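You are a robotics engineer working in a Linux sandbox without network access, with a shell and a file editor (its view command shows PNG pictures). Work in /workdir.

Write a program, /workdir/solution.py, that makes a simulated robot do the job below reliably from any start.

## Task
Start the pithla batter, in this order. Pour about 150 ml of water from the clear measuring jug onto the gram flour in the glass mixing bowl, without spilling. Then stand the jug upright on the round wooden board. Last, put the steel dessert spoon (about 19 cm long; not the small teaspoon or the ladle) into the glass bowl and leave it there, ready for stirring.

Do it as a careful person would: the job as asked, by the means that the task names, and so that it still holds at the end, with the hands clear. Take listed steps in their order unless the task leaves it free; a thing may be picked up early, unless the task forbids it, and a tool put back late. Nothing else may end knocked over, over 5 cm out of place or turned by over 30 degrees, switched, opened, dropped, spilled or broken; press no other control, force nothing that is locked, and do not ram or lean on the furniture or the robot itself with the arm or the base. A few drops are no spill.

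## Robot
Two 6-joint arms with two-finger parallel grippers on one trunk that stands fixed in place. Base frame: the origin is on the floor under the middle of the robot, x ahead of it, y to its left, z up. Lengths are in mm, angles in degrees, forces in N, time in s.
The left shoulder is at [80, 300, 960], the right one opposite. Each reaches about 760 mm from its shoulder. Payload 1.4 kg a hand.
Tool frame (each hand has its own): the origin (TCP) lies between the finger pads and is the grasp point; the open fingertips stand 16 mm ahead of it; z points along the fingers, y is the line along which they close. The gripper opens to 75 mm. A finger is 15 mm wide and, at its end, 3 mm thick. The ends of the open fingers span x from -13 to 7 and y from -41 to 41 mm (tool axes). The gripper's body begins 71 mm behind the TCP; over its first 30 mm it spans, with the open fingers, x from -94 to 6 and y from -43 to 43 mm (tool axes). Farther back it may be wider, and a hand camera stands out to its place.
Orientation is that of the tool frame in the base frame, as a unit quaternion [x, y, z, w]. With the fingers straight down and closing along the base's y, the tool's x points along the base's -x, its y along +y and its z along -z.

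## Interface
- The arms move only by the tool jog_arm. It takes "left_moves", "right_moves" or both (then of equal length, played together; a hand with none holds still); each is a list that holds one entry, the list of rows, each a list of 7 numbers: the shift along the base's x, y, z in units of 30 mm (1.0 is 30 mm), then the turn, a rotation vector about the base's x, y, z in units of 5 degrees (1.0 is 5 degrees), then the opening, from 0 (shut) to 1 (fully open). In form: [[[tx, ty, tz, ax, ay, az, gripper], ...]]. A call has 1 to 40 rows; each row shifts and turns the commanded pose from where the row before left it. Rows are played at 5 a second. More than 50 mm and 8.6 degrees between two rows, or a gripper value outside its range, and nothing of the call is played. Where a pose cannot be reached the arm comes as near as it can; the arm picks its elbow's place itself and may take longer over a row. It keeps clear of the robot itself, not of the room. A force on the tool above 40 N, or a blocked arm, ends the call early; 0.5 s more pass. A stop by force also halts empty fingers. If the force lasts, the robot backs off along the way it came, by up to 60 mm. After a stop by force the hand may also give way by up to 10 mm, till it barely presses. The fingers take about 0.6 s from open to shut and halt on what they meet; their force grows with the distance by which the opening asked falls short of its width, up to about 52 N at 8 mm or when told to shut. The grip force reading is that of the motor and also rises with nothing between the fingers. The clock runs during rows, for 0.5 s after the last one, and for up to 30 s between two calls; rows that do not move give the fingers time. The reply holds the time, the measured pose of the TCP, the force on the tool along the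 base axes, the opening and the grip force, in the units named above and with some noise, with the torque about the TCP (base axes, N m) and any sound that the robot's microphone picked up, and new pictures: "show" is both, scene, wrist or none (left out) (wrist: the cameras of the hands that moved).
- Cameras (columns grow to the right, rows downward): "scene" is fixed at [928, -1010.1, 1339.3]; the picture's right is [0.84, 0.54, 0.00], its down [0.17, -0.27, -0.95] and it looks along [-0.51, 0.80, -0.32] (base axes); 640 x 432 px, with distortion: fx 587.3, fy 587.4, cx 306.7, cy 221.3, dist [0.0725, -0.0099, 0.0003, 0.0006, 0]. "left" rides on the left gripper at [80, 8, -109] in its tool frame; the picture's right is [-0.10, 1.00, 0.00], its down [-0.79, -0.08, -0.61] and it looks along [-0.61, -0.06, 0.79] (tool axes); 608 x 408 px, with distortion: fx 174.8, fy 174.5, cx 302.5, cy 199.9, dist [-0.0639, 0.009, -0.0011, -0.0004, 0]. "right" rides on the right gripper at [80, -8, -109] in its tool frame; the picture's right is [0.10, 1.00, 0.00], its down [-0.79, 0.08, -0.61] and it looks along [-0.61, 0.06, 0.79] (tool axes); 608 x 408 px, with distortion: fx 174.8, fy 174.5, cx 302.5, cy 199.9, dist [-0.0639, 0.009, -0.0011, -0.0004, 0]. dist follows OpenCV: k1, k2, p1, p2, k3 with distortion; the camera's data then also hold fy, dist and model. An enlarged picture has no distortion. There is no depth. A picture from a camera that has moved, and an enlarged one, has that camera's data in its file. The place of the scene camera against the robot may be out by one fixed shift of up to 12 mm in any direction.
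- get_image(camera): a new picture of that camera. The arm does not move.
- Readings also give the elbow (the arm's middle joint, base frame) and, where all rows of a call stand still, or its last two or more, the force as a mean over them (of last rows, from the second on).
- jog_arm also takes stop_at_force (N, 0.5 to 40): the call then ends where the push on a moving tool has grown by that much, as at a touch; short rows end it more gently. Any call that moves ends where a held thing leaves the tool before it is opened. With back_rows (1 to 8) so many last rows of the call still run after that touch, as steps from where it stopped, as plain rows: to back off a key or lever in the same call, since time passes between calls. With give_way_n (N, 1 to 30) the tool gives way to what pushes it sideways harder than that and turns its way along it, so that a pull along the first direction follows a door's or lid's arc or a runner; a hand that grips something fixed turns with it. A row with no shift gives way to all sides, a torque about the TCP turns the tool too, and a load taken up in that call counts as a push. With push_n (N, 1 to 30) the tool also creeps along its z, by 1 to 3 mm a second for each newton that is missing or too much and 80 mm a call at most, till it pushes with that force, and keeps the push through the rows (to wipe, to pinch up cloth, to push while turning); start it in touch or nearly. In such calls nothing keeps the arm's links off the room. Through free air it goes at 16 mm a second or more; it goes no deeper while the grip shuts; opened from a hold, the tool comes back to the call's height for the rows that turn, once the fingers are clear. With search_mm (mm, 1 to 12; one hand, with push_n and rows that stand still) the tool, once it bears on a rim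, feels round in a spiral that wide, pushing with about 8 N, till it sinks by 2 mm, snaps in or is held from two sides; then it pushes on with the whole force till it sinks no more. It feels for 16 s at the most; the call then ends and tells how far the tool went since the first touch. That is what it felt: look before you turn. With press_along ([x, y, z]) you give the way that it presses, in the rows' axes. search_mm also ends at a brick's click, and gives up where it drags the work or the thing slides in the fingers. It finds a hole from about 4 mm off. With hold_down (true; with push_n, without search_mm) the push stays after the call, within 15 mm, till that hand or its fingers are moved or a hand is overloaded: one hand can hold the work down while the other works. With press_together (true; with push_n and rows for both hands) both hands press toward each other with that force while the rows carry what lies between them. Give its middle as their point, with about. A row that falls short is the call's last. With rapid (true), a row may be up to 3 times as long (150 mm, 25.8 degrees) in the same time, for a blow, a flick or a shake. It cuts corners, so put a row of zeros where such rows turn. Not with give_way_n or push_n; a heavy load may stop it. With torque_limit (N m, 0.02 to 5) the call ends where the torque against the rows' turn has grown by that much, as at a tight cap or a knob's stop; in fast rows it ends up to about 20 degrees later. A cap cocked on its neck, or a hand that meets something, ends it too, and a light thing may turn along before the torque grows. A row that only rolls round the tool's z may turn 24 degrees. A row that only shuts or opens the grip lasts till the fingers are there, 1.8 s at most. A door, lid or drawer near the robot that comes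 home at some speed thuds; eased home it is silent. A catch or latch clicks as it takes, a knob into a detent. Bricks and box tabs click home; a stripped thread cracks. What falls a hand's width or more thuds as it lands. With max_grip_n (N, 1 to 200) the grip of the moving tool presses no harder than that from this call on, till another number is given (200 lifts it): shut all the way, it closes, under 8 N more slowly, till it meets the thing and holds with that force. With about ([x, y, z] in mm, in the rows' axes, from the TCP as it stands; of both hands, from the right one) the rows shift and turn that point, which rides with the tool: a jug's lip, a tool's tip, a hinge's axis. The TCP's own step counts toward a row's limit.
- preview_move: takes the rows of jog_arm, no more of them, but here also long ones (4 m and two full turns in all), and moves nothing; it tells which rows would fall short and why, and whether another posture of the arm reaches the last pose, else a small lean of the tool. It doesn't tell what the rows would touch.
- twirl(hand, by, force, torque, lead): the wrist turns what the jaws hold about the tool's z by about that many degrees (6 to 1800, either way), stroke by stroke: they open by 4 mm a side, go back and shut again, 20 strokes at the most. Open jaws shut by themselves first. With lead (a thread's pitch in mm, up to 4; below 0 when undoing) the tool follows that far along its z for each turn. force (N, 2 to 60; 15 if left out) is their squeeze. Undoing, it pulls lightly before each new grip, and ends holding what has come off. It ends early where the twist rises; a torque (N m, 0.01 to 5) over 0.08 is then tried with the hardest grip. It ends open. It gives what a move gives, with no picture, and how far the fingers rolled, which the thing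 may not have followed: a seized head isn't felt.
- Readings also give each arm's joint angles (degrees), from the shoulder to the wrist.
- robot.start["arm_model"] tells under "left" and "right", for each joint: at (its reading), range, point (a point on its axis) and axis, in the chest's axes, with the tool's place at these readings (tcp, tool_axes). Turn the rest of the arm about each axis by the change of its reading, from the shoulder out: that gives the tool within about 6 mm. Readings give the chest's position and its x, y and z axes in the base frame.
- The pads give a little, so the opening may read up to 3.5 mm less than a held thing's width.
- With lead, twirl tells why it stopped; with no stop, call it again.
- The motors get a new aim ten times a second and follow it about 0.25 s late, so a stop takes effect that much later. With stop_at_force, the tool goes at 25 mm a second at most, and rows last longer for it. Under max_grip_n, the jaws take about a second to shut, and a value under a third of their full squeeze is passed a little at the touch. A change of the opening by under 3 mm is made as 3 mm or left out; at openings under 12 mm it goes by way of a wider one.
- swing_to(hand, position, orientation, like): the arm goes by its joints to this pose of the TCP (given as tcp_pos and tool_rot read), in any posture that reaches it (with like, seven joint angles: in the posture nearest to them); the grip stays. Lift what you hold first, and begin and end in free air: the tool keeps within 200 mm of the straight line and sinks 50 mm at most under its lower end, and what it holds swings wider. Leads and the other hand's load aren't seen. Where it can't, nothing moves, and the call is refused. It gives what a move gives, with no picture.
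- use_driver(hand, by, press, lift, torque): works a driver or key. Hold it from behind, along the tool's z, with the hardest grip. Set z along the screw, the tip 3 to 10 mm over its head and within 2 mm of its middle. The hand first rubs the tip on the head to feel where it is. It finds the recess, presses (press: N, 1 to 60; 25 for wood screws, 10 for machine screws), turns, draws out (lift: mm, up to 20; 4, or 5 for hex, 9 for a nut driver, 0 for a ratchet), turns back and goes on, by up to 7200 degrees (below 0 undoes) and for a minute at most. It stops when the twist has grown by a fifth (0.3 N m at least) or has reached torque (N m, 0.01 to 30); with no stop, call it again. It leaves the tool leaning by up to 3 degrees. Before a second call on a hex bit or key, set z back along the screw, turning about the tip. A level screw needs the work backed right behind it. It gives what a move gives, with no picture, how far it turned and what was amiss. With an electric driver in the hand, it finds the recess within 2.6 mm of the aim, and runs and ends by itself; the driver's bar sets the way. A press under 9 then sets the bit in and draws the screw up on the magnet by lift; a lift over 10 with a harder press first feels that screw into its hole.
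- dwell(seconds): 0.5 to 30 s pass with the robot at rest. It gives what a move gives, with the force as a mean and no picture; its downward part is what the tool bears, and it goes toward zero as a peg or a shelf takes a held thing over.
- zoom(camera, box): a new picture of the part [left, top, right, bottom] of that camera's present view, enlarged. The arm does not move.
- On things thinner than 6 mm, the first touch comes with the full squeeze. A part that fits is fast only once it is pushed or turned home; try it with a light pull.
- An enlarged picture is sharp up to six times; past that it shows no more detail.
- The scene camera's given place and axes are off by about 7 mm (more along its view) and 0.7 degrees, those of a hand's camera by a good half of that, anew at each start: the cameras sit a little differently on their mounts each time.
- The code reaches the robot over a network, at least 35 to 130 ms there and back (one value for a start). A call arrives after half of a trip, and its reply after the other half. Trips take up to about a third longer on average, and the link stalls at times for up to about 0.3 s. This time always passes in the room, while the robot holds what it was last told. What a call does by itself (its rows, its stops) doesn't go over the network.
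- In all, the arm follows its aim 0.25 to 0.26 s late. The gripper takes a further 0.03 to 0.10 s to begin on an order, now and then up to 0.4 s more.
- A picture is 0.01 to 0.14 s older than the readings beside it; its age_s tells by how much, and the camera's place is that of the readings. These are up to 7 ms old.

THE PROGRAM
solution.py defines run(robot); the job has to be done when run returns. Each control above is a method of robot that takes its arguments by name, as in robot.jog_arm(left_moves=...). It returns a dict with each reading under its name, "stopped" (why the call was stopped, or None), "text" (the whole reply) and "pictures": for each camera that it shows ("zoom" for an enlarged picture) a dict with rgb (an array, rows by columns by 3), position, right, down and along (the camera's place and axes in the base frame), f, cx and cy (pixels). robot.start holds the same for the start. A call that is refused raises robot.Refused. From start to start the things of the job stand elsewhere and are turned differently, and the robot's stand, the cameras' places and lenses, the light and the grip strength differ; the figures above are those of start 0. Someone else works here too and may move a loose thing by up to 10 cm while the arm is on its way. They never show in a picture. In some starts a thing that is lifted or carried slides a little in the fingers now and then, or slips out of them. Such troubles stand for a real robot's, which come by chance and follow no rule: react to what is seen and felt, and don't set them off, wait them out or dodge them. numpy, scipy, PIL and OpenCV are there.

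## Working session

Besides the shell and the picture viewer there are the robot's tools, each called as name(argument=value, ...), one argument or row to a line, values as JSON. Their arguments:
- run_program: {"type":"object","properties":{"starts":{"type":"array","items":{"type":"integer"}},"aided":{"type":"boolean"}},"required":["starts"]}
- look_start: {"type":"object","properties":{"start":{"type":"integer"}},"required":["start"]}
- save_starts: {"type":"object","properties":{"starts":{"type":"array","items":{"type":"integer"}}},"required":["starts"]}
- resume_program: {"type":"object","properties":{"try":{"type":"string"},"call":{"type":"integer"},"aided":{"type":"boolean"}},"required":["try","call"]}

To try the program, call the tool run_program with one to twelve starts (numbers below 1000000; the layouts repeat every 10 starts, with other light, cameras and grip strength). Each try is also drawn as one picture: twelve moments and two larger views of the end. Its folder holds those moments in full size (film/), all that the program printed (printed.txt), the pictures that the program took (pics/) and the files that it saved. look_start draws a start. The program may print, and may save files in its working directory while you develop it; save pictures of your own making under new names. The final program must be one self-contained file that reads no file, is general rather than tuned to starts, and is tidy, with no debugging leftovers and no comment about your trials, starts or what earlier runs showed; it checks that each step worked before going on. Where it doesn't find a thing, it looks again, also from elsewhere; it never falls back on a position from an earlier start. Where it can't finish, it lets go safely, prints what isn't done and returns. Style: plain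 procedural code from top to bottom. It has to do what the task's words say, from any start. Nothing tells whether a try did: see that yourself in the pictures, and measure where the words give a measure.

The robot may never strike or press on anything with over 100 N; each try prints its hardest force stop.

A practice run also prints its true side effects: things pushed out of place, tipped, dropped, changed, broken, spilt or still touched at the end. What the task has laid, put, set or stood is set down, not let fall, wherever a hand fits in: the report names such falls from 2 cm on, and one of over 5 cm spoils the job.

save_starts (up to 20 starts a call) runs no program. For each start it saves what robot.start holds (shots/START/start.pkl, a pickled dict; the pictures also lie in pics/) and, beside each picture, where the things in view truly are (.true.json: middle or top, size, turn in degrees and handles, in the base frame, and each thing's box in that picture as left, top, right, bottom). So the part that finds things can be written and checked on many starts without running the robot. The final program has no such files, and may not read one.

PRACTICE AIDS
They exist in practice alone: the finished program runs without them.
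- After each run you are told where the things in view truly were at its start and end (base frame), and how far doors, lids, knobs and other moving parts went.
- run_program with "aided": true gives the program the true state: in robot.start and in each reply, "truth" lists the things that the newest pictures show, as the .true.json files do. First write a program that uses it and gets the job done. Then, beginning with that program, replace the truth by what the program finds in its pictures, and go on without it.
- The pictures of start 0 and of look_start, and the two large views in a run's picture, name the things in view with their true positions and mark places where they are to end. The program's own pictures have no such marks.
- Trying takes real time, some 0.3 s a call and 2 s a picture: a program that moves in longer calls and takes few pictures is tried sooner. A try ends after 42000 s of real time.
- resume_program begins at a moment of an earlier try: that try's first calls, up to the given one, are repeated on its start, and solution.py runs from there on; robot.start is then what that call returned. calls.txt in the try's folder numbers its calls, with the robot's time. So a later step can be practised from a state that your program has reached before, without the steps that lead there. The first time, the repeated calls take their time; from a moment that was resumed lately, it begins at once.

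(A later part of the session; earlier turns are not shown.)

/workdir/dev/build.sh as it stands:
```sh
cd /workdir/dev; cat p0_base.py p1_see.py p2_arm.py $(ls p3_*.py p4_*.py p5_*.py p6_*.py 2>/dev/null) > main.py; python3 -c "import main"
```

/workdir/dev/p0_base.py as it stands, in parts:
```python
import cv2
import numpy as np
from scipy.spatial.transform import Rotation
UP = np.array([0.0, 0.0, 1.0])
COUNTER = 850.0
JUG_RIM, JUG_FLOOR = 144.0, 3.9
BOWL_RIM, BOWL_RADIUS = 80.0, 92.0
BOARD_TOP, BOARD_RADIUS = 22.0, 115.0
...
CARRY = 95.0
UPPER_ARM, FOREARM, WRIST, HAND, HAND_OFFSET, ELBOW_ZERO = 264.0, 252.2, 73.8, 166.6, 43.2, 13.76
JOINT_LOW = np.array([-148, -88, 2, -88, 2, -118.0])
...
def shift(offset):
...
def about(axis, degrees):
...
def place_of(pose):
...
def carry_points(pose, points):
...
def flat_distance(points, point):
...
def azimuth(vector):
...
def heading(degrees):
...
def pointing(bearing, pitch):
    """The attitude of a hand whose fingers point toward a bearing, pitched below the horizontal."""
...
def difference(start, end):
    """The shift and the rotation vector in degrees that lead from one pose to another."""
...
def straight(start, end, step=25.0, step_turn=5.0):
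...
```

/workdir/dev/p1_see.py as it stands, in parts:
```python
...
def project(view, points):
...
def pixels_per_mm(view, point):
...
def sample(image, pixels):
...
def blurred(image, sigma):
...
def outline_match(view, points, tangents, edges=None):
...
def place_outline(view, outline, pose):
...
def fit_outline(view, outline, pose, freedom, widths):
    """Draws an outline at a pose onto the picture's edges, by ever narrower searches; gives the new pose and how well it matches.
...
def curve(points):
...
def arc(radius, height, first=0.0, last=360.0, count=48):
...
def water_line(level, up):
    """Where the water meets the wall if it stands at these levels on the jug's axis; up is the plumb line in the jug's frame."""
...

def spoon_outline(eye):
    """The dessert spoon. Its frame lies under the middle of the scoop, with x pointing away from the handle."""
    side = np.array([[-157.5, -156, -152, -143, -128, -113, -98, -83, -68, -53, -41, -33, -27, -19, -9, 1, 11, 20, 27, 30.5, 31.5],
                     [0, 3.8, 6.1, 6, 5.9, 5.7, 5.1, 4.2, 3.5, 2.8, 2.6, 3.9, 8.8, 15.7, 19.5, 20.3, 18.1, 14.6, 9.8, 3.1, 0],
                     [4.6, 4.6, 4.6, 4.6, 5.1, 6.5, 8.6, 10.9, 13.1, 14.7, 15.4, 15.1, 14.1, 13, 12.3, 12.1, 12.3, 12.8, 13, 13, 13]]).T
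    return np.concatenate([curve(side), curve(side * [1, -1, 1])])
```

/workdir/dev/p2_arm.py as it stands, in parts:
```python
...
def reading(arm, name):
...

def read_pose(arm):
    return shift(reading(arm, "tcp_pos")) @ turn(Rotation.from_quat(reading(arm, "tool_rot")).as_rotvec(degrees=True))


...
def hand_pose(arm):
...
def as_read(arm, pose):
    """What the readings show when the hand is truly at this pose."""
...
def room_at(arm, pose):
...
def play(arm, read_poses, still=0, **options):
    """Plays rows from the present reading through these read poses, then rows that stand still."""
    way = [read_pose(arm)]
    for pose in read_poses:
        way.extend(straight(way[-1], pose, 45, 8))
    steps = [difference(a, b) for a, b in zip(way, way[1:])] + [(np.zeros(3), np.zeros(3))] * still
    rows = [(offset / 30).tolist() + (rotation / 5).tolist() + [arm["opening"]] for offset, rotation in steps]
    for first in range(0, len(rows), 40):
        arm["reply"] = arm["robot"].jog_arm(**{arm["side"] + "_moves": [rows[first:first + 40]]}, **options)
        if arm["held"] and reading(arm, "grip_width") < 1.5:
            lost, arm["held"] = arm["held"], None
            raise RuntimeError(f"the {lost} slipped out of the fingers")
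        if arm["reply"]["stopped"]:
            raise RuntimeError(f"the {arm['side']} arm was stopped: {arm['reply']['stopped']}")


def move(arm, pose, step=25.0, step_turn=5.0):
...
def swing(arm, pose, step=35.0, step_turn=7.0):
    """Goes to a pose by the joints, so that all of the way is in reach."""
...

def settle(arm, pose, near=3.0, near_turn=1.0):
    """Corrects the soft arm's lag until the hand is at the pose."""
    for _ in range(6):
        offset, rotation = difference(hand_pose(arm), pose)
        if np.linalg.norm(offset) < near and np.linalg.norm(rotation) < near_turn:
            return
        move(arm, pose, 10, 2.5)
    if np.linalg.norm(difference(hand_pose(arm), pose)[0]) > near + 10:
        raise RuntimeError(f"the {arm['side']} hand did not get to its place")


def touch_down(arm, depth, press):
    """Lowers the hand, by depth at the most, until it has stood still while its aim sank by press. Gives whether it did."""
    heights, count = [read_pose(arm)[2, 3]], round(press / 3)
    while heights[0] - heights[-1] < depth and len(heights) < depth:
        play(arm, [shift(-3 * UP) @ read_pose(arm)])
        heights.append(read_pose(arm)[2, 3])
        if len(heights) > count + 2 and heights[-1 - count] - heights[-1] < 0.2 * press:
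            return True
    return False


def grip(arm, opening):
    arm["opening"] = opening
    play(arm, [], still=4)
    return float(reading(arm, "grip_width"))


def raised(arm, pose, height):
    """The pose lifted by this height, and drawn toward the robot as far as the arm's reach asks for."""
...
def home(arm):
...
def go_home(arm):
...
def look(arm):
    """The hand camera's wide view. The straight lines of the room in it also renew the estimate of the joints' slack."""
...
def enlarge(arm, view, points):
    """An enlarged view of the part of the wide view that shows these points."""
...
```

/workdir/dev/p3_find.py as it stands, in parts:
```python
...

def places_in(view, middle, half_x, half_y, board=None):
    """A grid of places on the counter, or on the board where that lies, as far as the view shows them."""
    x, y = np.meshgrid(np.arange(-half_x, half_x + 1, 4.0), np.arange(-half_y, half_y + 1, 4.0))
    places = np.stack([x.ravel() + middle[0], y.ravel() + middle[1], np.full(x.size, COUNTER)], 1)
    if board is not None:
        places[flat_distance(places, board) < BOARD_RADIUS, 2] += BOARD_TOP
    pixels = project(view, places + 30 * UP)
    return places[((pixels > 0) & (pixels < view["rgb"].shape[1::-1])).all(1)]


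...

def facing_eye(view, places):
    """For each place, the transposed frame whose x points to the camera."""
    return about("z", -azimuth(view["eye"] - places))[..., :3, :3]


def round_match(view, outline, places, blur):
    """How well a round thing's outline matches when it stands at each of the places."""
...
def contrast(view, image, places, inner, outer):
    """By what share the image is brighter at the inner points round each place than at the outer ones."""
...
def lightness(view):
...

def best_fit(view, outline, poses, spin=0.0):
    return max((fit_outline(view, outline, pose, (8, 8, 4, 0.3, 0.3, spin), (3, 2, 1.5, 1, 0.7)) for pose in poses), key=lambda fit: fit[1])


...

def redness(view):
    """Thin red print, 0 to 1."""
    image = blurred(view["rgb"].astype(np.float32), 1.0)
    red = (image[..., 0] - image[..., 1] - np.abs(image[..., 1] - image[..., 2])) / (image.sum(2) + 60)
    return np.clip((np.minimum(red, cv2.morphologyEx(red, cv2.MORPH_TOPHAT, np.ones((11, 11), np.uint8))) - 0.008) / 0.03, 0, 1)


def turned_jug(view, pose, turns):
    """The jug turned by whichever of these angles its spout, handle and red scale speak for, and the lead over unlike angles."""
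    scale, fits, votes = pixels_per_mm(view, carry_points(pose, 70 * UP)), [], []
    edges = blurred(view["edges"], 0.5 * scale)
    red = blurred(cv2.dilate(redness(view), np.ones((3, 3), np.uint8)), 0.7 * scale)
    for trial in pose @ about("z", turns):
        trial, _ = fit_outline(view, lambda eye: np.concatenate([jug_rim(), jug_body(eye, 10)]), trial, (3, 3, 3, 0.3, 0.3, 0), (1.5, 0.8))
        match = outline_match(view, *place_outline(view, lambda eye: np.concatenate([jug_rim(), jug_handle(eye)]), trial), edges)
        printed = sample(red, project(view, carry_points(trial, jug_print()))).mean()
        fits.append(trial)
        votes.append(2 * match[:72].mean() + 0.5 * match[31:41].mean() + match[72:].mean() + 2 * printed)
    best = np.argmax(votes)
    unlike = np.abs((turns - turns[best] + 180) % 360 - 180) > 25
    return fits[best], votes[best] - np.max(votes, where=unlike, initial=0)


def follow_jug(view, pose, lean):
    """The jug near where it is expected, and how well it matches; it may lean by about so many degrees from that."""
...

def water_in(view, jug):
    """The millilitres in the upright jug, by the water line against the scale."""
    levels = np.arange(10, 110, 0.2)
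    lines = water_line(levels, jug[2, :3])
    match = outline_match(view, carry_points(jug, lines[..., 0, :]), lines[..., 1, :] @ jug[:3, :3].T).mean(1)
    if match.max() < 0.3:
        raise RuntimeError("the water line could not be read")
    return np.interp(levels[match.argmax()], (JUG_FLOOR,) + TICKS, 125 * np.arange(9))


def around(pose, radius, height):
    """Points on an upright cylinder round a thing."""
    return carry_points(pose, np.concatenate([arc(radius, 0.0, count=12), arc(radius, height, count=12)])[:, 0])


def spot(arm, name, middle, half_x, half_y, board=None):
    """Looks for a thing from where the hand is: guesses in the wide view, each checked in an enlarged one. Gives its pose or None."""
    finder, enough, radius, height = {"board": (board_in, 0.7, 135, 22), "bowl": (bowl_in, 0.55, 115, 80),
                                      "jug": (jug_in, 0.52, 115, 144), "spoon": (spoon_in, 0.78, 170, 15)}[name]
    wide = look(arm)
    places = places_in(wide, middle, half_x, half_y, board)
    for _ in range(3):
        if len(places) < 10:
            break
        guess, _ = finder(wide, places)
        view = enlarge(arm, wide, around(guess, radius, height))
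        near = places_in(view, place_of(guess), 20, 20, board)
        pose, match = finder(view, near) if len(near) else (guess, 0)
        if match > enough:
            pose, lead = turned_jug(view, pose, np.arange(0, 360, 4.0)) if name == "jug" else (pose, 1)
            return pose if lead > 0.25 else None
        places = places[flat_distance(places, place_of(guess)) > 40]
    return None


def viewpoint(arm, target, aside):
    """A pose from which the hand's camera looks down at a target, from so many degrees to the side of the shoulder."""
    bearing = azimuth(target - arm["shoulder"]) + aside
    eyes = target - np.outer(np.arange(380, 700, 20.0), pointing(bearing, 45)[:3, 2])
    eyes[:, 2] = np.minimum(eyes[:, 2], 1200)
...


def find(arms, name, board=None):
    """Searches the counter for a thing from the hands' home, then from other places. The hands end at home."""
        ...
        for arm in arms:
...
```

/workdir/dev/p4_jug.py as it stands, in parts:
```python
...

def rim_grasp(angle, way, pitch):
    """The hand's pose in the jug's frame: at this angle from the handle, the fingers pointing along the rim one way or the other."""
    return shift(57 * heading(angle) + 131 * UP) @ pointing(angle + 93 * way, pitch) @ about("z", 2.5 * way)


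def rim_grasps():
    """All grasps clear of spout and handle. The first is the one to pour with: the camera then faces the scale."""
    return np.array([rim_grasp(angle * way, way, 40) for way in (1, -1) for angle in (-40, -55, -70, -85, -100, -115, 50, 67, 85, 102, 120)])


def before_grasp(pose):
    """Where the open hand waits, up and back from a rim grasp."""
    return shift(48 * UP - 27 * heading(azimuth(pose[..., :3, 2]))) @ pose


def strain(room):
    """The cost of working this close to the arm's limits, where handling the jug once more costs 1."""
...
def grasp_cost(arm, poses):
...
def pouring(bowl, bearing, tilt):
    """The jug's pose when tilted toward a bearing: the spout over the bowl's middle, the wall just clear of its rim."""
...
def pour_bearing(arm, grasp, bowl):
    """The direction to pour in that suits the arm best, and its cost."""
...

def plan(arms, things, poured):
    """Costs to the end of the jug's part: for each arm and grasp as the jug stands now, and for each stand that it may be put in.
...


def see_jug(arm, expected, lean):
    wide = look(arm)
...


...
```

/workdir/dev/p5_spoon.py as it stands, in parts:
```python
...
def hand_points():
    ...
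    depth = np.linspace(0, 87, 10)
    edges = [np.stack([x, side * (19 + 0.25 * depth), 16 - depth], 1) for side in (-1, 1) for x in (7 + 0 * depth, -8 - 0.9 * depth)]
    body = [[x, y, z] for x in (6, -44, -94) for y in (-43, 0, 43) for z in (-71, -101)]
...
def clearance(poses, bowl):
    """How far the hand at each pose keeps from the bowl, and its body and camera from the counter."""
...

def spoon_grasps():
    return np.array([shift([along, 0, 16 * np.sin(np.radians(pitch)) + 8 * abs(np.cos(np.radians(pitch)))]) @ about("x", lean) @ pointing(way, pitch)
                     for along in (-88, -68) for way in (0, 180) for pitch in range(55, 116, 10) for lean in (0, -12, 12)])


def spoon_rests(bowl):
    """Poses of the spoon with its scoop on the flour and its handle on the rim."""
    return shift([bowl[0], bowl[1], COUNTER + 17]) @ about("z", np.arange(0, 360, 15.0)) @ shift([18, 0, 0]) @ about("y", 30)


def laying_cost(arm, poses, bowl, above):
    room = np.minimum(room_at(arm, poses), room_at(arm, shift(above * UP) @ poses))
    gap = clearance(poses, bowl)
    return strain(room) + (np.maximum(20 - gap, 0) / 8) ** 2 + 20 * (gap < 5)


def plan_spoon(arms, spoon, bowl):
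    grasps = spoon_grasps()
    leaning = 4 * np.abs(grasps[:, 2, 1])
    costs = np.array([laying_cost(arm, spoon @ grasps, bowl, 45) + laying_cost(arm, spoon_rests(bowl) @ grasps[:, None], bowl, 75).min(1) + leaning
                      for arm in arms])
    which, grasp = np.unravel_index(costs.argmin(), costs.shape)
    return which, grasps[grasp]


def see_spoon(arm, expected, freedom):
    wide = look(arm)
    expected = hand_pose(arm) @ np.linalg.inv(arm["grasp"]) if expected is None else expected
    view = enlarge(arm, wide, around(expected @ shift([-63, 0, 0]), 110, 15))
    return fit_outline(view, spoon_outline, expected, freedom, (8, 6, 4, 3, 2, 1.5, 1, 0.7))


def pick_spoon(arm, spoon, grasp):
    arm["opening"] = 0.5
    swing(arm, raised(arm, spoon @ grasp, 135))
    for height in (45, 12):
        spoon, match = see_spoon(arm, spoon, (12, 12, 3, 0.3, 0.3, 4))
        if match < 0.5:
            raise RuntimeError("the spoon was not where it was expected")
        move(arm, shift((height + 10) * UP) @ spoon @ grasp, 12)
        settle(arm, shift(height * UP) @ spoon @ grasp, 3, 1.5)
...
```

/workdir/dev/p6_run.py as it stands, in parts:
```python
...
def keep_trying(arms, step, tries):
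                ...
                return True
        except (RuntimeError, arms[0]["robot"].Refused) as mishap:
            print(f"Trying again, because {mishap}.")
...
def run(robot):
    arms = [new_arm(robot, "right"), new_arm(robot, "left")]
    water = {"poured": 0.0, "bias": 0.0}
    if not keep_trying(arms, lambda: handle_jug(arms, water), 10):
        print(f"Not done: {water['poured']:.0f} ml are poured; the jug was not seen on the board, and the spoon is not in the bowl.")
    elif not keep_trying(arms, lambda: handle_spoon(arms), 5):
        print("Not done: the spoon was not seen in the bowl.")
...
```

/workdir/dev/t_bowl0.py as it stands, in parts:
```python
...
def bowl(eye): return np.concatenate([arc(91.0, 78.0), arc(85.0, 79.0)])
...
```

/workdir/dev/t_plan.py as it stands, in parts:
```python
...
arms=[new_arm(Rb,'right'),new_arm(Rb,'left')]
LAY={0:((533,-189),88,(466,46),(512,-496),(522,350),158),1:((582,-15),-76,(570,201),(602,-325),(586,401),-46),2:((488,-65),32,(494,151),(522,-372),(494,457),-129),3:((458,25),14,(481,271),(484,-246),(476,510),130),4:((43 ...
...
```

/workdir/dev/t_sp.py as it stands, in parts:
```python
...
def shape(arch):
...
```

```bash
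cd /workdir/dev; cp -r /workdir/dev /tmp/dev_v1 2>/dev/null; python3 - <<'E'
import re
def sub(f,a,b):
    s=open(f).read();assert s.count(a)==1,(f,a,s.count(a));open(f,'w').write(s.replace(a,b))
def cut(f,a,b,new):
    s=open(f).read();i=s.index(a);j=s.index(b,i) if b else len(s);open(f,'w').write(s[:i]+new+s[j:])
cut('p0_base.py','BOWL_RIM,','UPPER_ARM','''BOWL_RADIUS = 92.0
BOARD_TOP, BOARD_RADIUS = 22.0, 115.0
TICKS = (20.2, 36.0, 51.1, 65.9, 79.7, 93.2, 106.2, 119.0)  # heights of the scale's marks, 125 ml apart
SPOUT = np.array([-71.0, 0.0, JUG_RIM])
KEPT = (82, 146, 256, 363, 483, 595, 800)  # the millilitres that stay in the jug at these tilts
KEPT_TILT = (70.4, 66.5, 61.3, 56.5, 51.4, 46.4, 36.0)
ML_PER_DEGREE = 24.5  # of the tilt as the arm reads it
WANTED, ENOUGH = 150.0, 141.0
CARRY = 95.0
''')
cut('p1_see.py','def spoon_outline',None,'''def spoon_outline(eye, face=1):
    """The dessert spoon, face up (1) or down (-1). Its frame lies under the middle of the scoop, with x pointing away from the handle."""
    side = np.array([[-157.5, -156, -152, -143, -128, -113, -98, -83, -68, -53, -41, -33, -27, -19, -9, 1, 11, 20, 27, 30.5, 31.5],
                     [0, 3.8, 6.1, 6, 5.9, 5.7, 5.1, 4.2, 3.5, 2.8, 2.6, 3.9, 8.8, 15.7, 19.5, 20.3, 18.1, 14.6, 9.8, 3.1, 0],
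                     [4.6, 4.6, 4.6, 4.6, 5.1, 6.5, 8.6, 10.9, 13.1, 14.7, 15.4, 15.1, 14.1, 13, 12.3, 12.1, 12.3, 12.8, 13, 13, 13]]).T
    side[:, 2] = 9 + face * (side[:, 2] - 9)
    return np.concatenate([curve(side), curve(side * [1, -1, 1])])


def spoon_marks():
    """Pairs of a point on the spoon and a point on the counter next to it: eight along each side, then three at the ends."""
    along = ((-148, 0, 15), (-128, 0, 15), (-108, 0, 15), (-88, 0, 14), (-68, 0, 14), (-48, 0, 14), (-10, 9, 30), (10, 9, 28))
    sides = [[(x, on * side), (x, off * side)] for side in (-1, 1) for x, on, off in along]
    return np.array(sides + [[(-148, 0), (-174, 0)], [(-148, 0), (-184, 0)], [(18, 0), (46, 0)]], float)
''')
sub('p2_arm.py','reading(arm, "grip_width") < 1.5','grip_width(arm) < 0.7')
sub('p2_arm.py','def read_pose(arm):','''def grip_width(arm):
    return float(reading(arm, "grip_width"))


def read_pose(arm):''')
sub('p2_arm.py','''    return float(reading(arm, "grip_width"))


def raised''','''    return grip_width(arm)


def raised''')
cut('p2_arm.py','def settle','def touch_down','''def settle(arm, pose, near, near_turn, most=50.0):
    """Corrects the soft arm's lag until the hand is at the pose; gives up rather than aim more than most beyond it."""
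    added = np.zeros(3)
    for _ in range(6):
        offset, rotation = difference(hand_pose(arm), pose)
        if np.linalg.norm(offset) < near and np.linalg.norm(rotation) < near_turn:
            return
        added += offset
        if np.linalg.norm(added) > most:
            raise RuntimeError(f"the {arm['side']} hand was held back")
        move(arm, pose, 10, 2.5)


''')
cut('p3_find.py','def places_in','def facing_eye','''def places_in(view, middle, half_x, half_y, others):
    """A grid of places on the counter as far as the view shows them: on top of the board and off the bowl, if those are among the others."""
    x, y = np.meshgrid(np.arange(-half_x, half_x + 1, 4.0), np.arange(-half_y, half_y + 1, 4.0))
    places = np.stack([x.ravel() + middle[0], y.ravel() + middle[1], np.full(x.size, COUNTER)], 1)
    if "board" in others:
        places[flat_distance(places, others["board"]) < BOARD_RADIUS, 2] += BOARD_TOP
    if "bowl" in others:
        places = places[flat_distance(places, others["bowl"]) > 115]
    pixels = project(view, places + 30 * UP)
    return places[((pixels > 0) & (pixels < view["rgb"].shape[1::-1])).all(1)]


def best_places(places, scores, count, apart):
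    """The indices of the best places that lie some way apart."""
    chosen, scores = [], scores.copy()
    while len(chosen) < count and scores.max() > -np.inf:
        chosen.append(scores.argmax())
        scores[np.linalg.norm(places - places[chosen[-1]], axis=1) < apart] = -np.inf
    return chosen


''')
cut('p3_find.py','def best_fit','def redness','''def best_of(fits):
    return max(fits, key=lambda fit: fit[1])


def best_round(view, outline, places, scores, count, apart):
    trials = shift(places[best_places(places, scores, count, apart)])
    return best_of(fit_outline(view, outline, pose, (8, 8, 4, 0.3, 0.3, 0), (3, 2, 1.5, 1, 0.7)) for pose in trials)


def board_in(view, places):
    colour = blurred(view["rgb"].astype(np.float32), 1.0)
    wood = np.maximum(colour[..., 0] - colour[..., 2], 0)
    filled = np.minimum(contrast(view, wood, places, arc(95, BOARD_TOP, count=16), arc(150, 0, count=16)) / 0.4, 1)
    scores = round_match(view, board_outline, places, 2.0) + filled
    pose, match = best_round(view, board_outline, places, scores, 2, 10)
    return pose, match * filled[scores.argmax()]


def bowl_in(view, places):
    flour = contrast(view, lightness(view), places, arc(38, 22, 80, 280, 12), arc(70, 55, 110, 250, 12))
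    filled = np.minimum(flour / 0.2, 1)
    scores = round_match(view, bowl_outline, places, 2.0) + 0.5 * filled
    pose, match = best_round(view, bowl_outline, places, scores, 3, 6)
    return pose, match * filled[scores.argmax()]


def fit_spoon(view, pose, freedom, widths):
    return best_of(fit_outline(view, lambda eye: spoon_outline(eye, face), pose, freedom, widths) for face in (1, -1))


def spoon_in(view, places):
    """Starts from where a map of the counter is bright along the spoon's length and dark all round it."""
    corner, turns, scores = places.min(0), about("z", np.arange(0, 360, 3.0)), []
    x, y = np.meshgrid(*(np.arange(-190, size + 191, 2.0) for size in np.ptp(places, axis=0)[:2]), indexing="ij")
    light = sample(np.log(lightness(view) + 10), project(view, corner + np.dstack([x, y, np.full(x.shape, 10)])))
    light, (rows, cols) = cv2.dilate(light, np.ones((3, 3), np.uint8)), np.array(x.shape) - 190
    for way in turns:
        marks = np.rint(spoon_marks() @ way[:2, :2].T / 2).astype(int) + 95
        pairs = np.array([[light[i:i + rows:2, j:j + cols:2] for i, j in pair] for pair in marks])
        bright = np.clip((pairs[:, 0] - pairs[:, 1]) / 0.6, 0, 1)
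        sides = np.minimum(bright[:8], bright[8:16])
        scores.append(0.45 * sides[:6].mean(0) + 0.2 * sides[6:].mean(0) + 0.25 * bright[16:18].min(0) + 0.1 * bright[18])
    row, col, _ = np.rint((places - corner) / 4).astype(int).T
    scores, fits = np.array(scores)[:, row, col], []
    for k in best_places(places, scores.max(0), 4, 10):
        pose, match = fit_spoon(view, shift(places[k]) @ turns[scores[:, k].argmax()], (8, 8, 4, 5, 0.5, 4), (3, 2, 1.5, 1, 0.7))
        fits.append((pose, match * scores[:, k].max() ** 2))
    return best_of(fits)


def jug_in(view, places):
    """The jug by its round outline alone; the pose says nothing of its handle yet."""
    return best_round(view, jug_round, places, round_match(view, jug_round, places, 1.8), 6, 10)


''')
sub('p3_find.py','np.ones((3, 3), np.uint8)), 0.7 * scale)','np.ones((max(int(4 * scale) | 1, 3), 3), np.uint8)), 0.7 * scale)')
sub('p3_find.py','''lines[..., 1, :] @ jug[:3, :3].T).mean(1)
''','''lines[..., 1, :] @ jug[:3, :3].T).mean(1)
    match = np.convolve(match, np.array([1, 2, 3, 4, 3, 2, 1]) / 16, "same")
''')
cut('p3_find.py','def spot','def viewpoint','''def spot(arm, name, middle, half_x, half_y, others, share=1.0):
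    """Looks for a thing from where the hand is: guesses in the wide view, each checked in an enlarged one. Gives its pose or None.
    A share of the usual match will do where the thing may be partly hidden."""
    finder, enough, radius, height = {"board": (board_in, 0.7, 135, 22), "bowl": (bowl_in, 0.55, 115, 80),
                                      "jug": (jug_in, 0.52, 115, 144), "spoon": (spoon_in, 0.72, 170, 15)}[name]
    wide, best = look(arm), (None, 0.0, None)
    places = places_in(wide, middle, half_x, half_y, others)
    for _ in range(3):
        if len(places) < 10 or best[1] > enough:
            break
        guess, _ = finder(wide, places)
        view = enlarge(arm, wide, around(guess, radius, height))
        near = places_in(view, place_of(guess), 20, 20, others)
        if len(near):
            best = best_of([best, finder(view, near) + (view,)])
        places = places[flat_distance(places, place_of(guess)) > 40]
    pose, match, view = best
    if match <= share * enough:
        return None
    pose, lead = turned_jug(view, pose, np.arange(0, 360, 4.0)) if name == "jug" else (pose, 1)
    return pose if lead > 0.3 else None


''')
cut('p3_find.py','def find(',None,'''def find(arms, name, others):
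    """Searches the counter for a thing from the hands' home, then from other places. The hands end at home."""
    for across, aside in ((None, 0), (450, -25), (60, 0), (330, 0), (100, 25), (250, -45)):
        for arm in arms:
            if across is not None:
                swing(arm, viewpoint(arm, np.array([530, across * arm["sign"], COUNTER]), aside * arm["sign"]))
            pose = spot(arm, name, (540, 180 * arm["sign"]), 220, 580, others)
            if across is not None:
                go_home(arm)
            if pose is not None:
                return pose
    raise RuntimeError(f"the {name} was not found")


def has_moved(watcher, things, name):
    """Has a hand look whether the bowl or the board has been moved, and notes its new place."""
    seen = spot(watcher, name, things[name], 132, 132, {}, 0.7)
    moved = seen is not None and flat_distance(place_of(seen), things[name]) > 28
    if moved:
        things[name] = place_of(seen)
    return moved
''')
f='p4_jug.py'
sub(f,'shift(57 * heading(angle) + 131 * UP) @ pointing(angle + 93 * way, pitch)','shift(55 * heading(angle) + 123 * UP) @ pointing(angle + 88 * way, 40)')
sub(f,'def rim_grasp(angle, way, pitch)','def rim_grasp(angle, way)')
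sub(f,'rim_grasp(angle * way, way, 40) for way in (1, -1) for angle in (-40, -55, -70, -85, -100, -115, 50, 67, 85, 102, 120)','rim_grasp(angle * way, way) for way in (1, -1) for angle in (-38, -53, -68, -83, -98, -113, 80, 93, 106, 120)')
sub(f,'48 * UP - 27 *','56 * UP - 30 *')
cut(f,'def see_jug',None,'''def see_jug(arm, expected):
    """The pose of the standing jug, from close by."""
    wide = look(arm)
    jug, match = follow_jug(enlarge(arm, wide, place_outline(wide, jug_outline, expected)[0]), expected, 0.3)
    if match < 0.36 or flat_distance(place_of(jug), place_of(expected)) > 28:
        raise RuntimeError("the jug was not where it was expected")
    return jug


def in_hand(arm):
    return hand_pose(arm) @ np.linalg.inv(arm["grasp"])


def held_jug(arm):
    """Looks at the jug in the hand and, if it shows well, renews the grasp, as it may have slid. Gives the view, or else None."""
    wide = look(arm)
    view = enlarge(arm, wide, place_outline(wide, jug_outline, in_hand(arm))[0])
    jug, match = best_of(follow_jug(view, in_hand(arm) @ shift(-slid * UP), 4.0) for slid in (0, 10))
    if match < 0.47:
        return None
    arm["grasp"] = np.linalg.inv(jug) @ hand_pose(arm)
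    return view


def pick_jug(arm, jug, grasp):
    arm["opening"] = 0.5
    swing(arm, raised(arm, before_grasp(jug @ grasp), 45))
    jug = see_jug(arm, jug)
    move(arm, before_grasp(jug @ grasp), 15)
    settle(arm, before_grasp(jug @ grasp), 4, 1.5)
    jug = see_jug(arm, jug)
    move(arm, jug @ grasp, 10)
    settle(arm, jug @ grasp, 2.5, 1, 25)
    if not 3 < grip(arm, 0.0) < 10:
        raise RuntimeError("the fingers did not close on the jug's wall")
    arm.update(held="jug", grasp=grasp, stand=jug)
    move(arm, shift(35 * UP) @ jug @ grasp, 7)
    held_jug(arm)
    carry_jug(arm)


def carry_jug(arm):
    """Brings the jug upright to carrying height over its stand."""
    end = raised(arm, arm["stand"] @ arm["grasp"], CARRY)
    play(arm, as_read(arm, straight(in_hand(arm), end @ np.linalg.inv(arm["grasp"]), 14, 3.5) @ arm["grasp"]))
    settle(arm, end, 8, 2)


def bring_jug(arms, arm, watcher, things, poured):
    """Brings the jug close over the best stand. Gives False, with the jug aloft, if the board or the bowl has been moved meanwhile."""
    step = plan(arms, things, poured)
    arm["stand"] = step["stands"][np.argmin(grasp_cost(arm, step["stands"] @ arm["grasp"]) + step["rest"])]
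    carry_jug(arm)
    held_jug(arm)
    if any([has_moved(watcher, things, name) for name in ("board", "bowl")]):
        return False
    move(arm, shift(30 * UP) @ arm["stand"] @ arm["grasp"], 10, 2.5)
    if has_moved(watcher, things, "board"):
        carry_jug(arm)
        return False
    return True


def set_jug_down(arm):
    held_jug(arm)
    settle(arm, shift(20 * UP) @ arm["stand"] @ arm["grasp"], 4, 1)
    if not touch_down(arm, 45, 15):
        raise RuntimeError("the jug met nothing to stand on")
    arm["held"] = None
    grip(arm, 0.48)
    move(arm, before_grasp(hand_pose(arm)), 10)


def measure_water(arm):
    """The middle one of three readings of the scale."""
    amounts = []
    for _ in range(6):
        play(arm, [], still=4)
        view = held_jug(arm)
        amounts += water_in(view, in_hand(arm)) if view else []
        if len(amounts) == 3:
            return np.median(amounts)
    raise RuntimeError("the water line could not be read")


def tilt_of(jug):
    return np.degrees(np.arccos(jug[2, 2]))


def read_tilt(arm):
    """The jug's tilt by the joints' readings alone: it is some degrees off, but by the same amount while the jug doesn't slide."""
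    return tilt_of(read_pose(arm) @ np.linalg.inv(rim_grasps()[0]))


def hold_of(arm):
    """How the jug sits in the fingers. The grip narrows as the curved wall slides out of it."""
    return np.array([arm["grasp"][2, 3], grip_width(arm)])


def has_slid(arm, hold):
    return (np.abs(hold_of(arm) - hold) > [4.5, 0.35]).any()


def creep(arm, aim, goal):
    """Tips the jug in small steps up to a read tilt, unless it slides."""
    hold = hold_of(arm)
    for _ in range(40):
        missing, tilt = goal - read_tilt(arm), tilt_of(in_hand(arm))
        if missing < 0.15 or has_slid(arm, hold):
            break
        play(arm, [aim(tilt + np.clip(missing / 2, 0.25, 1.5)) @ np.linalg.inv(aim(tilt)) @ read_pose(arm)])


def tip_jug(arm, watcher, things, left, missing, before):
    """Tips the jug over the bowl, lets it run and brings it back. With the tilt and hold of the stage before, it pours all
    that is missing; going by the pictures alone, it stays short of that. Gives the tilt and hold of this stage, or None."""
    def aim(tilt):
        return pouring(things["bowl"], bearing, tilt) @ arm["grasp"]

    if has_moved(watcher, things, "bowl"):
        before = None
    bearing, _ = pour_bearing(arm, rim_grasps()[0], things["bowl"])
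    first, last = np.interp([left, left - missing + min(35, 0.55 * missing)], KEPT, KEPT_TILT) - [5, 0]
    swing(arm, aim(35), 14, 3.5)
    try:
        for tilt in np.linspace(35, first, 4)[1:]:
            move(arm, aim(tilt), 8, 2)
        held_jug(arm)
        settle(arm, aim(first), 5, 1)
        if has_moved(watcher, things, "bowl"):
            return None
        if before and not has_slid(arm, before["hold"]):
            goal = before["tilt"] + missing / ML_PER_DEGREE
        else:
            for short in (2.5, 1.0):
                creep(arm, aim, read_tilt(arm) + 0.85 * (last - short - tilt_of(in_hand(arm))))
                held_jug(arm)
            goal = read_tilt(arm) + 0.85 * (last - tilt_of(in_hand(arm)))
        hold = hold_of(arm)
        creep(arm, aim, goal)
        play(arm, [], still=18)
        return {"tilt": read_tilt(arm), "hold": hold}
    finally:
        if arm["held"]:
            play(arm, [as_read(arm, aim(tilt)) for tilt in np.linspace(tilt_of(in_hand(arm)), 35, 12)[1:]])
            swing(arm, raised(arm, arm["stand"] @ arm["grasp"], CARRY), 14, 3.5)


def pour(arm, watcher, things, water):
    """Pours in stages and reads the scale in between. Stops early, for a new grasp, if the jug has slid too far."""
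    before = None
    for stage in range(7):
        left = measure_water(arm)
        water["poured"] = water.setdefault("full", left) - left
        if water["poured"] >= ENOUGH or stage == 6 or (stage and (arm["grasp"][2, 3] > 138 or grip_width(arm) < 4.2)):
            return
        before = tip_jug(arm, watcher, things, left, WANTED - water["poured"], before)


def handle_jug(arms, water):
    """Takes the jug up once: to pour, to stand it on the board, or to stand it so that one of these can be done.
    Gives whether the jug's part was already finished."""
    things = {"board": place_of(find(arms, "board", {})), "bowl": place_of(find(arms[::-1], "bowl", {}))}
    things["jug"] = find(arms, "jug", things)
    if water["poured"] >= ENOUGH and flat_distance(place_of(things["jug"]), things["board"]) < 50:
        return True
    step = plan(arms, things, water["poured"] >= ENOUGH)
    arm, watcher = arms[step["arm"]], arms[1 - step["arm"]]
    if step["pours"]:
        seen = spot(arm, "bowl", things["bowl"], 132, 132, {})
        things["bowl"] = things["bowl"] if seen is None else place_of(seen)
    pick_jug(arm, things["jug"], step["grasp"])
    if step["pours"]:
        pour(arm, watcher, things, water)
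    for _ in range(4):
        if bring_jug(arms, arm, watcher, things, water["poured"] >= ENOUGH):
            set_jug_down(arm)
            go_home(arm)
            return False
    raise RuntimeError("the board and the bowl would not stay in their places")
''')
s=open(f).read();i=s.index('def plan(');j=s.index('def see_jug');s=s[:i]+s[i:j].replace('in_hand','onward')+s[j:];open(f,'w').write(s)
cut('p3_find.py','def water_in','def around','''def water_in(view, jug):
    """The millilitres in the upright jug, by the water line against the scale, in a list that is empty if the line doesn't show."""
    levels = np.arange(10, 110, 0.2)
    lines = water_line(levels, jug[2, :3])
    match = outline_match(view, carry_points(jug, lines[..., 0, :]), lines[..., 1, :] @ jug[:3, :3].T).mean(1)
    match = np.convolve(match, np.array([1, 2, 3, 4, 3, 2, 1]) / 16, "same")
    return [np.interp(levels[match.argmax()], (JUG_FLOOR,) + TICKS, 125 * np.arange(9))] if match.max() > 0.38 else []


''')
f='p5_spoon.py'
cut(f,'def spoon_grasps',None,'''def spoon_grasps():
    """Grasps near the handle's narrow neck, with the fingers pitched toward the scoop or away from it, and perhaps leaning sideways."""
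    grasps = []
    for along, way, pitch, lean in itertools.product((-64, -82), (0, 180), range(55, 116, 10), (0, -12, 12, -24, 24)):
        height = 16 * np.sin(np.radians(pitch)) + 8 * abs(np.cos(np.radians(pitch)))
        grasps.append(shift([along, 0, 0]) @ about("x", lean) @ shift(height * UP) @ pointing(way, pitch))
    return np.array(grasps)


def hand_cost(arm, poses, bowl):
    gap = clearance(poses, bowl)
    return strain(room_at(arm, poses)) + (np.maximum(22 - gap, 0) / 8) ** 2 + 20 * (gap < 6)


def laying(arm, grasp, bowl):
    """The best way to lay the held spoon in the bowl: its pose over the bowl, its pose with the scoop on the flour, and the cost."""
    ways = np.array(list(itertools.product(range(0, 360, 15), (33, 42), (0, -15, 15, -30, 30), (0, -25))), float)
    bearing, slope, roll, flatter = ways.T
    scoops = shift([bowl[0], bowl[1], COUNTER + 17]) @ about("z", bearing) @ shift([16, 0, 0])
    rests = scoops @ about("y", slope) @ about("x", roll)
    overs = shift(105 * UP) @ scoops @ about("y", slope + flatter) @ about("x", roll)
    costs = hand_cost(arm, rests @ grasp, bowl) + strain(room_at(arm, overs @ grasp) + 4) + (roll / 30) ** 2 + (slope - 33) / 30
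    return overs[costs.argmin()], rests[costs.argmin()], costs.min()


def plan_spoon(arms, spoon, bowl):
    """The arm and the grasp to take the spoon with. A leaning grasp is dear, as it may roll the spoon over."""
    grasps = spoon_grasps()
    costs = np.array([hand_cost(arm, spoon @ grasps, bowl) + strain(room_at(arm, shift(110 * UP) @ spoon @ grasps) + 4) for arm in arms])
    costs += 16 * np.abs(grasps[:, 2, 1])
    best = zip(*np.unravel_index(costs.argsort(None)[:30], costs.shape))
    which, grasp = min(best, key=lambda way: costs[way] + laying(arms[way[0]], grasps[way[1]], bowl)[2])
    return which, grasps[grasp]


def see_spoon(arm, freedom, expected=None):
    """The spoon near where it is expected, or else in the hand, and how well it matches."""
    wide = look(arm)
    expected = in_hand(arm) if expected is None else expected
    view = enlarge(arm, wide, around(expected @ shift([-63, 0, 0]), 110, 15))
    return fit_spoon(view, expected, freedom, (8, 6, 4, 3, 2, 1.5, 1, 0.7))


def pick_spoon(arm, spoon, grasp):
    arm["opening"] = 0.45
    swing(arm, raised(arm, spoon @ grasp, 120))
    for height in (45, 12):
        spoon, match = see_spoon(arm, (12, 12, 3, 0.3, 0.3, 4), spoon)
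        if match < 0.5:
            raise RuntimeError("the spoon was not where it was expected")
        move(arm, shift((height + 10) * UP) @ spoon @ grasp, 12)
        settle(arm, shift(height * UP) @ spoon @ grasp, 3, 1.5, 35)
    if not touch_down(arm, 30, 9):
        raise RuntimeError("the fingers did not find the counter")
    play(arm, [shift(6 * UP) @ read_pose(arm)])
    if not 0.7 < grip(arm, 0.0) < 15:
        raise RuntimeError("the fingers did not close on the spoon's handle")
    arm.update(held="spoon", grasp=grasp, stand=spoon)
    move(arm, shift(45 * UP) @ spoon @ grasp, 8)
    move(arm, raised(arm, spoon @ grasp, 125), 15)


def lay_spoon(arm, watcher, things):
    for _ in range(3):
        over, rest, _ = laying(arm, arm["grasp"], things["bowl"])
        swing(arm, over @ arm["grasp"], 20, 5)
        spoon, match = see_spoon(arm, (6, 3, 4, 2, 8, 2))
        if match > 0.55:
            arm["grasp"] = np.linalg.inv(spoon) @ hand_pose(arm)
        settle(arm, over @ arm["grasp"], 6, 2.5)
        if not has_moved(watcher, things, "bowl"):
            break
    move(arm, shift(26 * UP) @ rest @ arm["grasp"], 8, 2.5)
    settle(arm, shift(16 * UP) @ rest @ arm["grasp"], 4, 2, 35)
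    touch_down(arm, 30, 9)
    arm["held"] = None
    grip(arm, 0.4)
    move(arm, hand_pose(arm) @ shift([0, 0, -25]), 6)
    move(arm, raised(arm, hand_pose(arm), 50), 10)
    go_home(arm)


def spoon_is_in(arms, bowl):
    """Looks steeply down into the bowl for the spoon, with its scoop on the flour and its handle on the rim in any direction."""
    arm = min(arms, key=lambda each: flat_distance(each["shoulder"], bowl))
    swing(arm, raised(arm, shift(bowl) @ about("z", azimuth(bowl - arm["shoulder"])) @ shift([-40, 0, 0]) @ pointing(0, 70), 200))
    wide = look(arm)
    view = enlarge(arm, wide, around(shift(bowl), 115, 100))
    go_home(arm)
    seen, _ = bowl_in(view, places_in(view, bowl, 24, 24, {}))
    rests = np.array([shift([along, across, 15]) @ about("y", np.degrees(np.arctan2(66, along + np.sqrt(80 ** 2 - across ** 2))) - 2.7)
                      for along in range(-16, 41, 8) for across in range(-28, 29, 7)])
    trials = (seen @ about("z", np.arange(0, 360, 3.0))[:, None] @ rests).reshape(-1, 4, 4)
    points, tangents = np.einsum("tij,pkj->ktpi", trials[:, :3, :3], spoon_outline(None))
    scores = outline_match(view, place_of(trials)[:, None] + points, tangents, blurred(view["edges"], pixels_per_mm(view, bowl))).mean(1)
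    return best_of(fit_spoon(view, trials[k], (4, 4, 4, 8, 2, 3), (2, 1.5, 1, 0.7)) for k in np.argsort(-scores)[:6])[1] > 0.45


def handle_spoon(arms, progress):
    """Takes the spoon up and lays it in the bowl. Gives whether it was in there already."""
    things = {"bowl": place_of(find(arms[::-1], "bowl", {}))}
    if spoon_is_in(arms, things["bowl"]) and progress["spoon taken"]:
        return True
    spoon = find(arms[::-1], "spoon", {})
    which, grasp = plan_spoon(arms, spoon, things["bowl"])
    progress["spoon taken"] = True
    pick_spoon(arms[which], spoon, grasp)
    lay_spoon(arms[which], arms[1 - which], things)
    return False
''')
sub(f,'side * (19 + 0.25 * depth)','side * (18 + 0.2 * depth)')
sub('p0_base.py','import cv2\n','import itertools\n\nimport cv2\n')
f='p6_run.py'
sub(f,'water = {"poured": 0.0, "bias": 0.0}','water = {"poured": 0.0, "spoon taken": False}')
sub(f,'handle_spoon(arms), 5)','handle_spoon(arms, water), 6)')
sub(f,'handle_jug(arms, water), 10)','handle_jug(arms, water), 14)')
sub(f,'except (RuntimeError, ','except (RuntimeError, ValueError, ')
E
sh build.sh; cat > t_plan2.py <<'E'
from t_plan import *
def show(k,sp,b):
    t=time.time();w,g=plan_spoon(arms,sp,b);a=arms[w];o,r,c=laying(a,g,b);P=r@g
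    print(k,a['side'][0],g[0,3].round(),g[:3,2].round(2).tolist(),'pick %.0f/%.0f gap %.0f'%(room_at(a,sp@g),room_at(a,shift(110*UP)@sp@g),clearance(sp@g,b)),'lay az %.0f slope %.0f roll %.0f'%(azimuth(r[:3,0]),-np.degrees(np.arcsin(r[2,0])),np.degrees(np.arctan2(r[2,1],r[2,2]))),'room %.0f/%.0f gap %.0f'%(room_at(a,P),room_at(a,o@g),clearance(P,b)),'%.1fs'%(time.time()-t))
for k,l in LAY.items(): show(k,shift([*l[4],850])@about('z',l[5])@shift([63,0,0]),np.array([*l[2],850.]))
show('1m',shift([601,324,850])@about('z',-43)@shift([63,0,0]),np.array([570,201,850.]))
for yaw in (90,-90,180,60,130): show('far%d'%yaw,shift([606,400,850])@about('z',yaw)@shift([63,0,0]),np.array([570,150,850.]))
E
python3 t_plan2.py; python3 t_plan.py | cut -c1-200
```

```text
0 l -64.0 [-0.42, 0.0, -0.91] pick 36/25 gap 49 lay az 135 slope 33 roll 0 room 50/42 gap 11 0.4s
1 l -82.0 [0.57, 0.17, -0.8] pick 34/23 gap 20 lay az -90 slope 42 roll 15 room 24/23 gap 24 0.4s
2 l -64.0 [-0.42, 0.0, -0.91] pick 36/26 gap 49 lay az 135 slope 33 roll 0 room 51/43 gap 11 0.4s
3 l -64.0 [0.09, -0.21, -0.97] pick 32/11 gap 32 lay az 165 slope 33 roll 0 room 40/28 gap 19 0.3s
4 l -64.0 [0.57, 0.0, -0.82] pick 41/51 gap 26 lay az 0 slope 33 roll -15 room 24/40 gap 27 0.3s
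5 l -64.0 [0.57, 0.0, -0.82] pick 36/25 gap 26 lay az -15 slope 33 roll 0 room 20/37 gap 31 0.4s
6 l -82.0 [0.57, 0.0, -0.82] pick 30/18 gap 26 lay az 45 slope 42 roll -30 room 25/26 gap 22 0.4s
8 l -82.0 [0.57, 0.0, -0.82] pick 39/29 gap 21 lay az 30 slope 42 roll -30 room 21/21 gap 22 0.4s
9 l -64.0 [0.26, -0.0, -0.97] pick 31/7 gap 52 lay az 135 slope 42 roll 0 room 39/22 gap 34 0.4s
1m l -82.0 [0.57, 0.0, -0.82] pick 27/12 gap 9 lay az -75 slope 33 roll 15 room 21/21 gap 18 0.4s
far90 l -64.0 [0.26, -0.39, -0.88] pick 26/21 gap 29 lay az 60 slope 42 roll 0 room 25/20 gap 23 0.4s
far-90 l -64.0 [-0.09, 0.41, -0.91] pick 28/15 gap 52 lay az -165 slope 33 roll -15 room 29/14 gap 15 0.3s
far180 l -82.0 [-0.57, 0.0, -0.82] pick 24/7 gap 26 lay az -165 slope 33 roll 0 room 42/35 gap 4 0.4s
far60 l -64.0 [0.57, -0.17, -0.8] pick 30/18 gap 20 lay az 30 slope 33 roll -15 room 25/34 gap 17 0.4s
far130 l -64.0 [-0.42, -0.37, -0.83] pick 33/23 gap 33 lay az 150 slope 33 roll 15 room 44/36 gap 9 0.4s
0 r az68 c0.0 -> (496,-303)-36 c0.3 | r az14 c0.0 POUR 150 c0.7 -> (512,-496)-120 c0.0 2s
1 l az-26 c0.2 POUR 115 c0.1 -> (582,1)-108 c0.0 | r az58 c0.0 -> (602,-325)180 c0.0 2s
2 r az82 c0.7 POUR 130 c0.3 -> (522,-372)-108 c0.0 1s
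3 r az64 c0.0 -> (483,-4)-72 c0.0 | l az-22 c0.0 POUR 130 c0.7 -> (482,71)-132 c0.0 | r az36 c0.0 -> (484,-246)144 c0.0 2s
4 r az-9 c0.0 -> (457,-108)-84 c0.0 | r az-34 c0.0 POUR 150 c0.6 -> (461,-502)-132 c0.0 1s
5 r az35 c0.0 -> (473,-15)-72 c0.0 | l az-22 c0.0 POUR 125 c0.6 -> (469,35)-144 c0.0 | r az24 c0.0 -> (503,-381)132 c0.0 2s
6 r az8 c0.0 -> (586,-176)-96 c0.0 | r az-46 c0.0 POUR 125 c1.1 -> (599,-405)-108 c0.0 1s
8 r az42 c0.0 POUR 150 c0.8 -> (550,-539)-120 c0.0 1s
9 r az77 c0.0 -> (443,-71)36 c0.0 | r az86 c0.4 POUR 140 c0.3 -> (518,-317)-108 c0.0 2s
```

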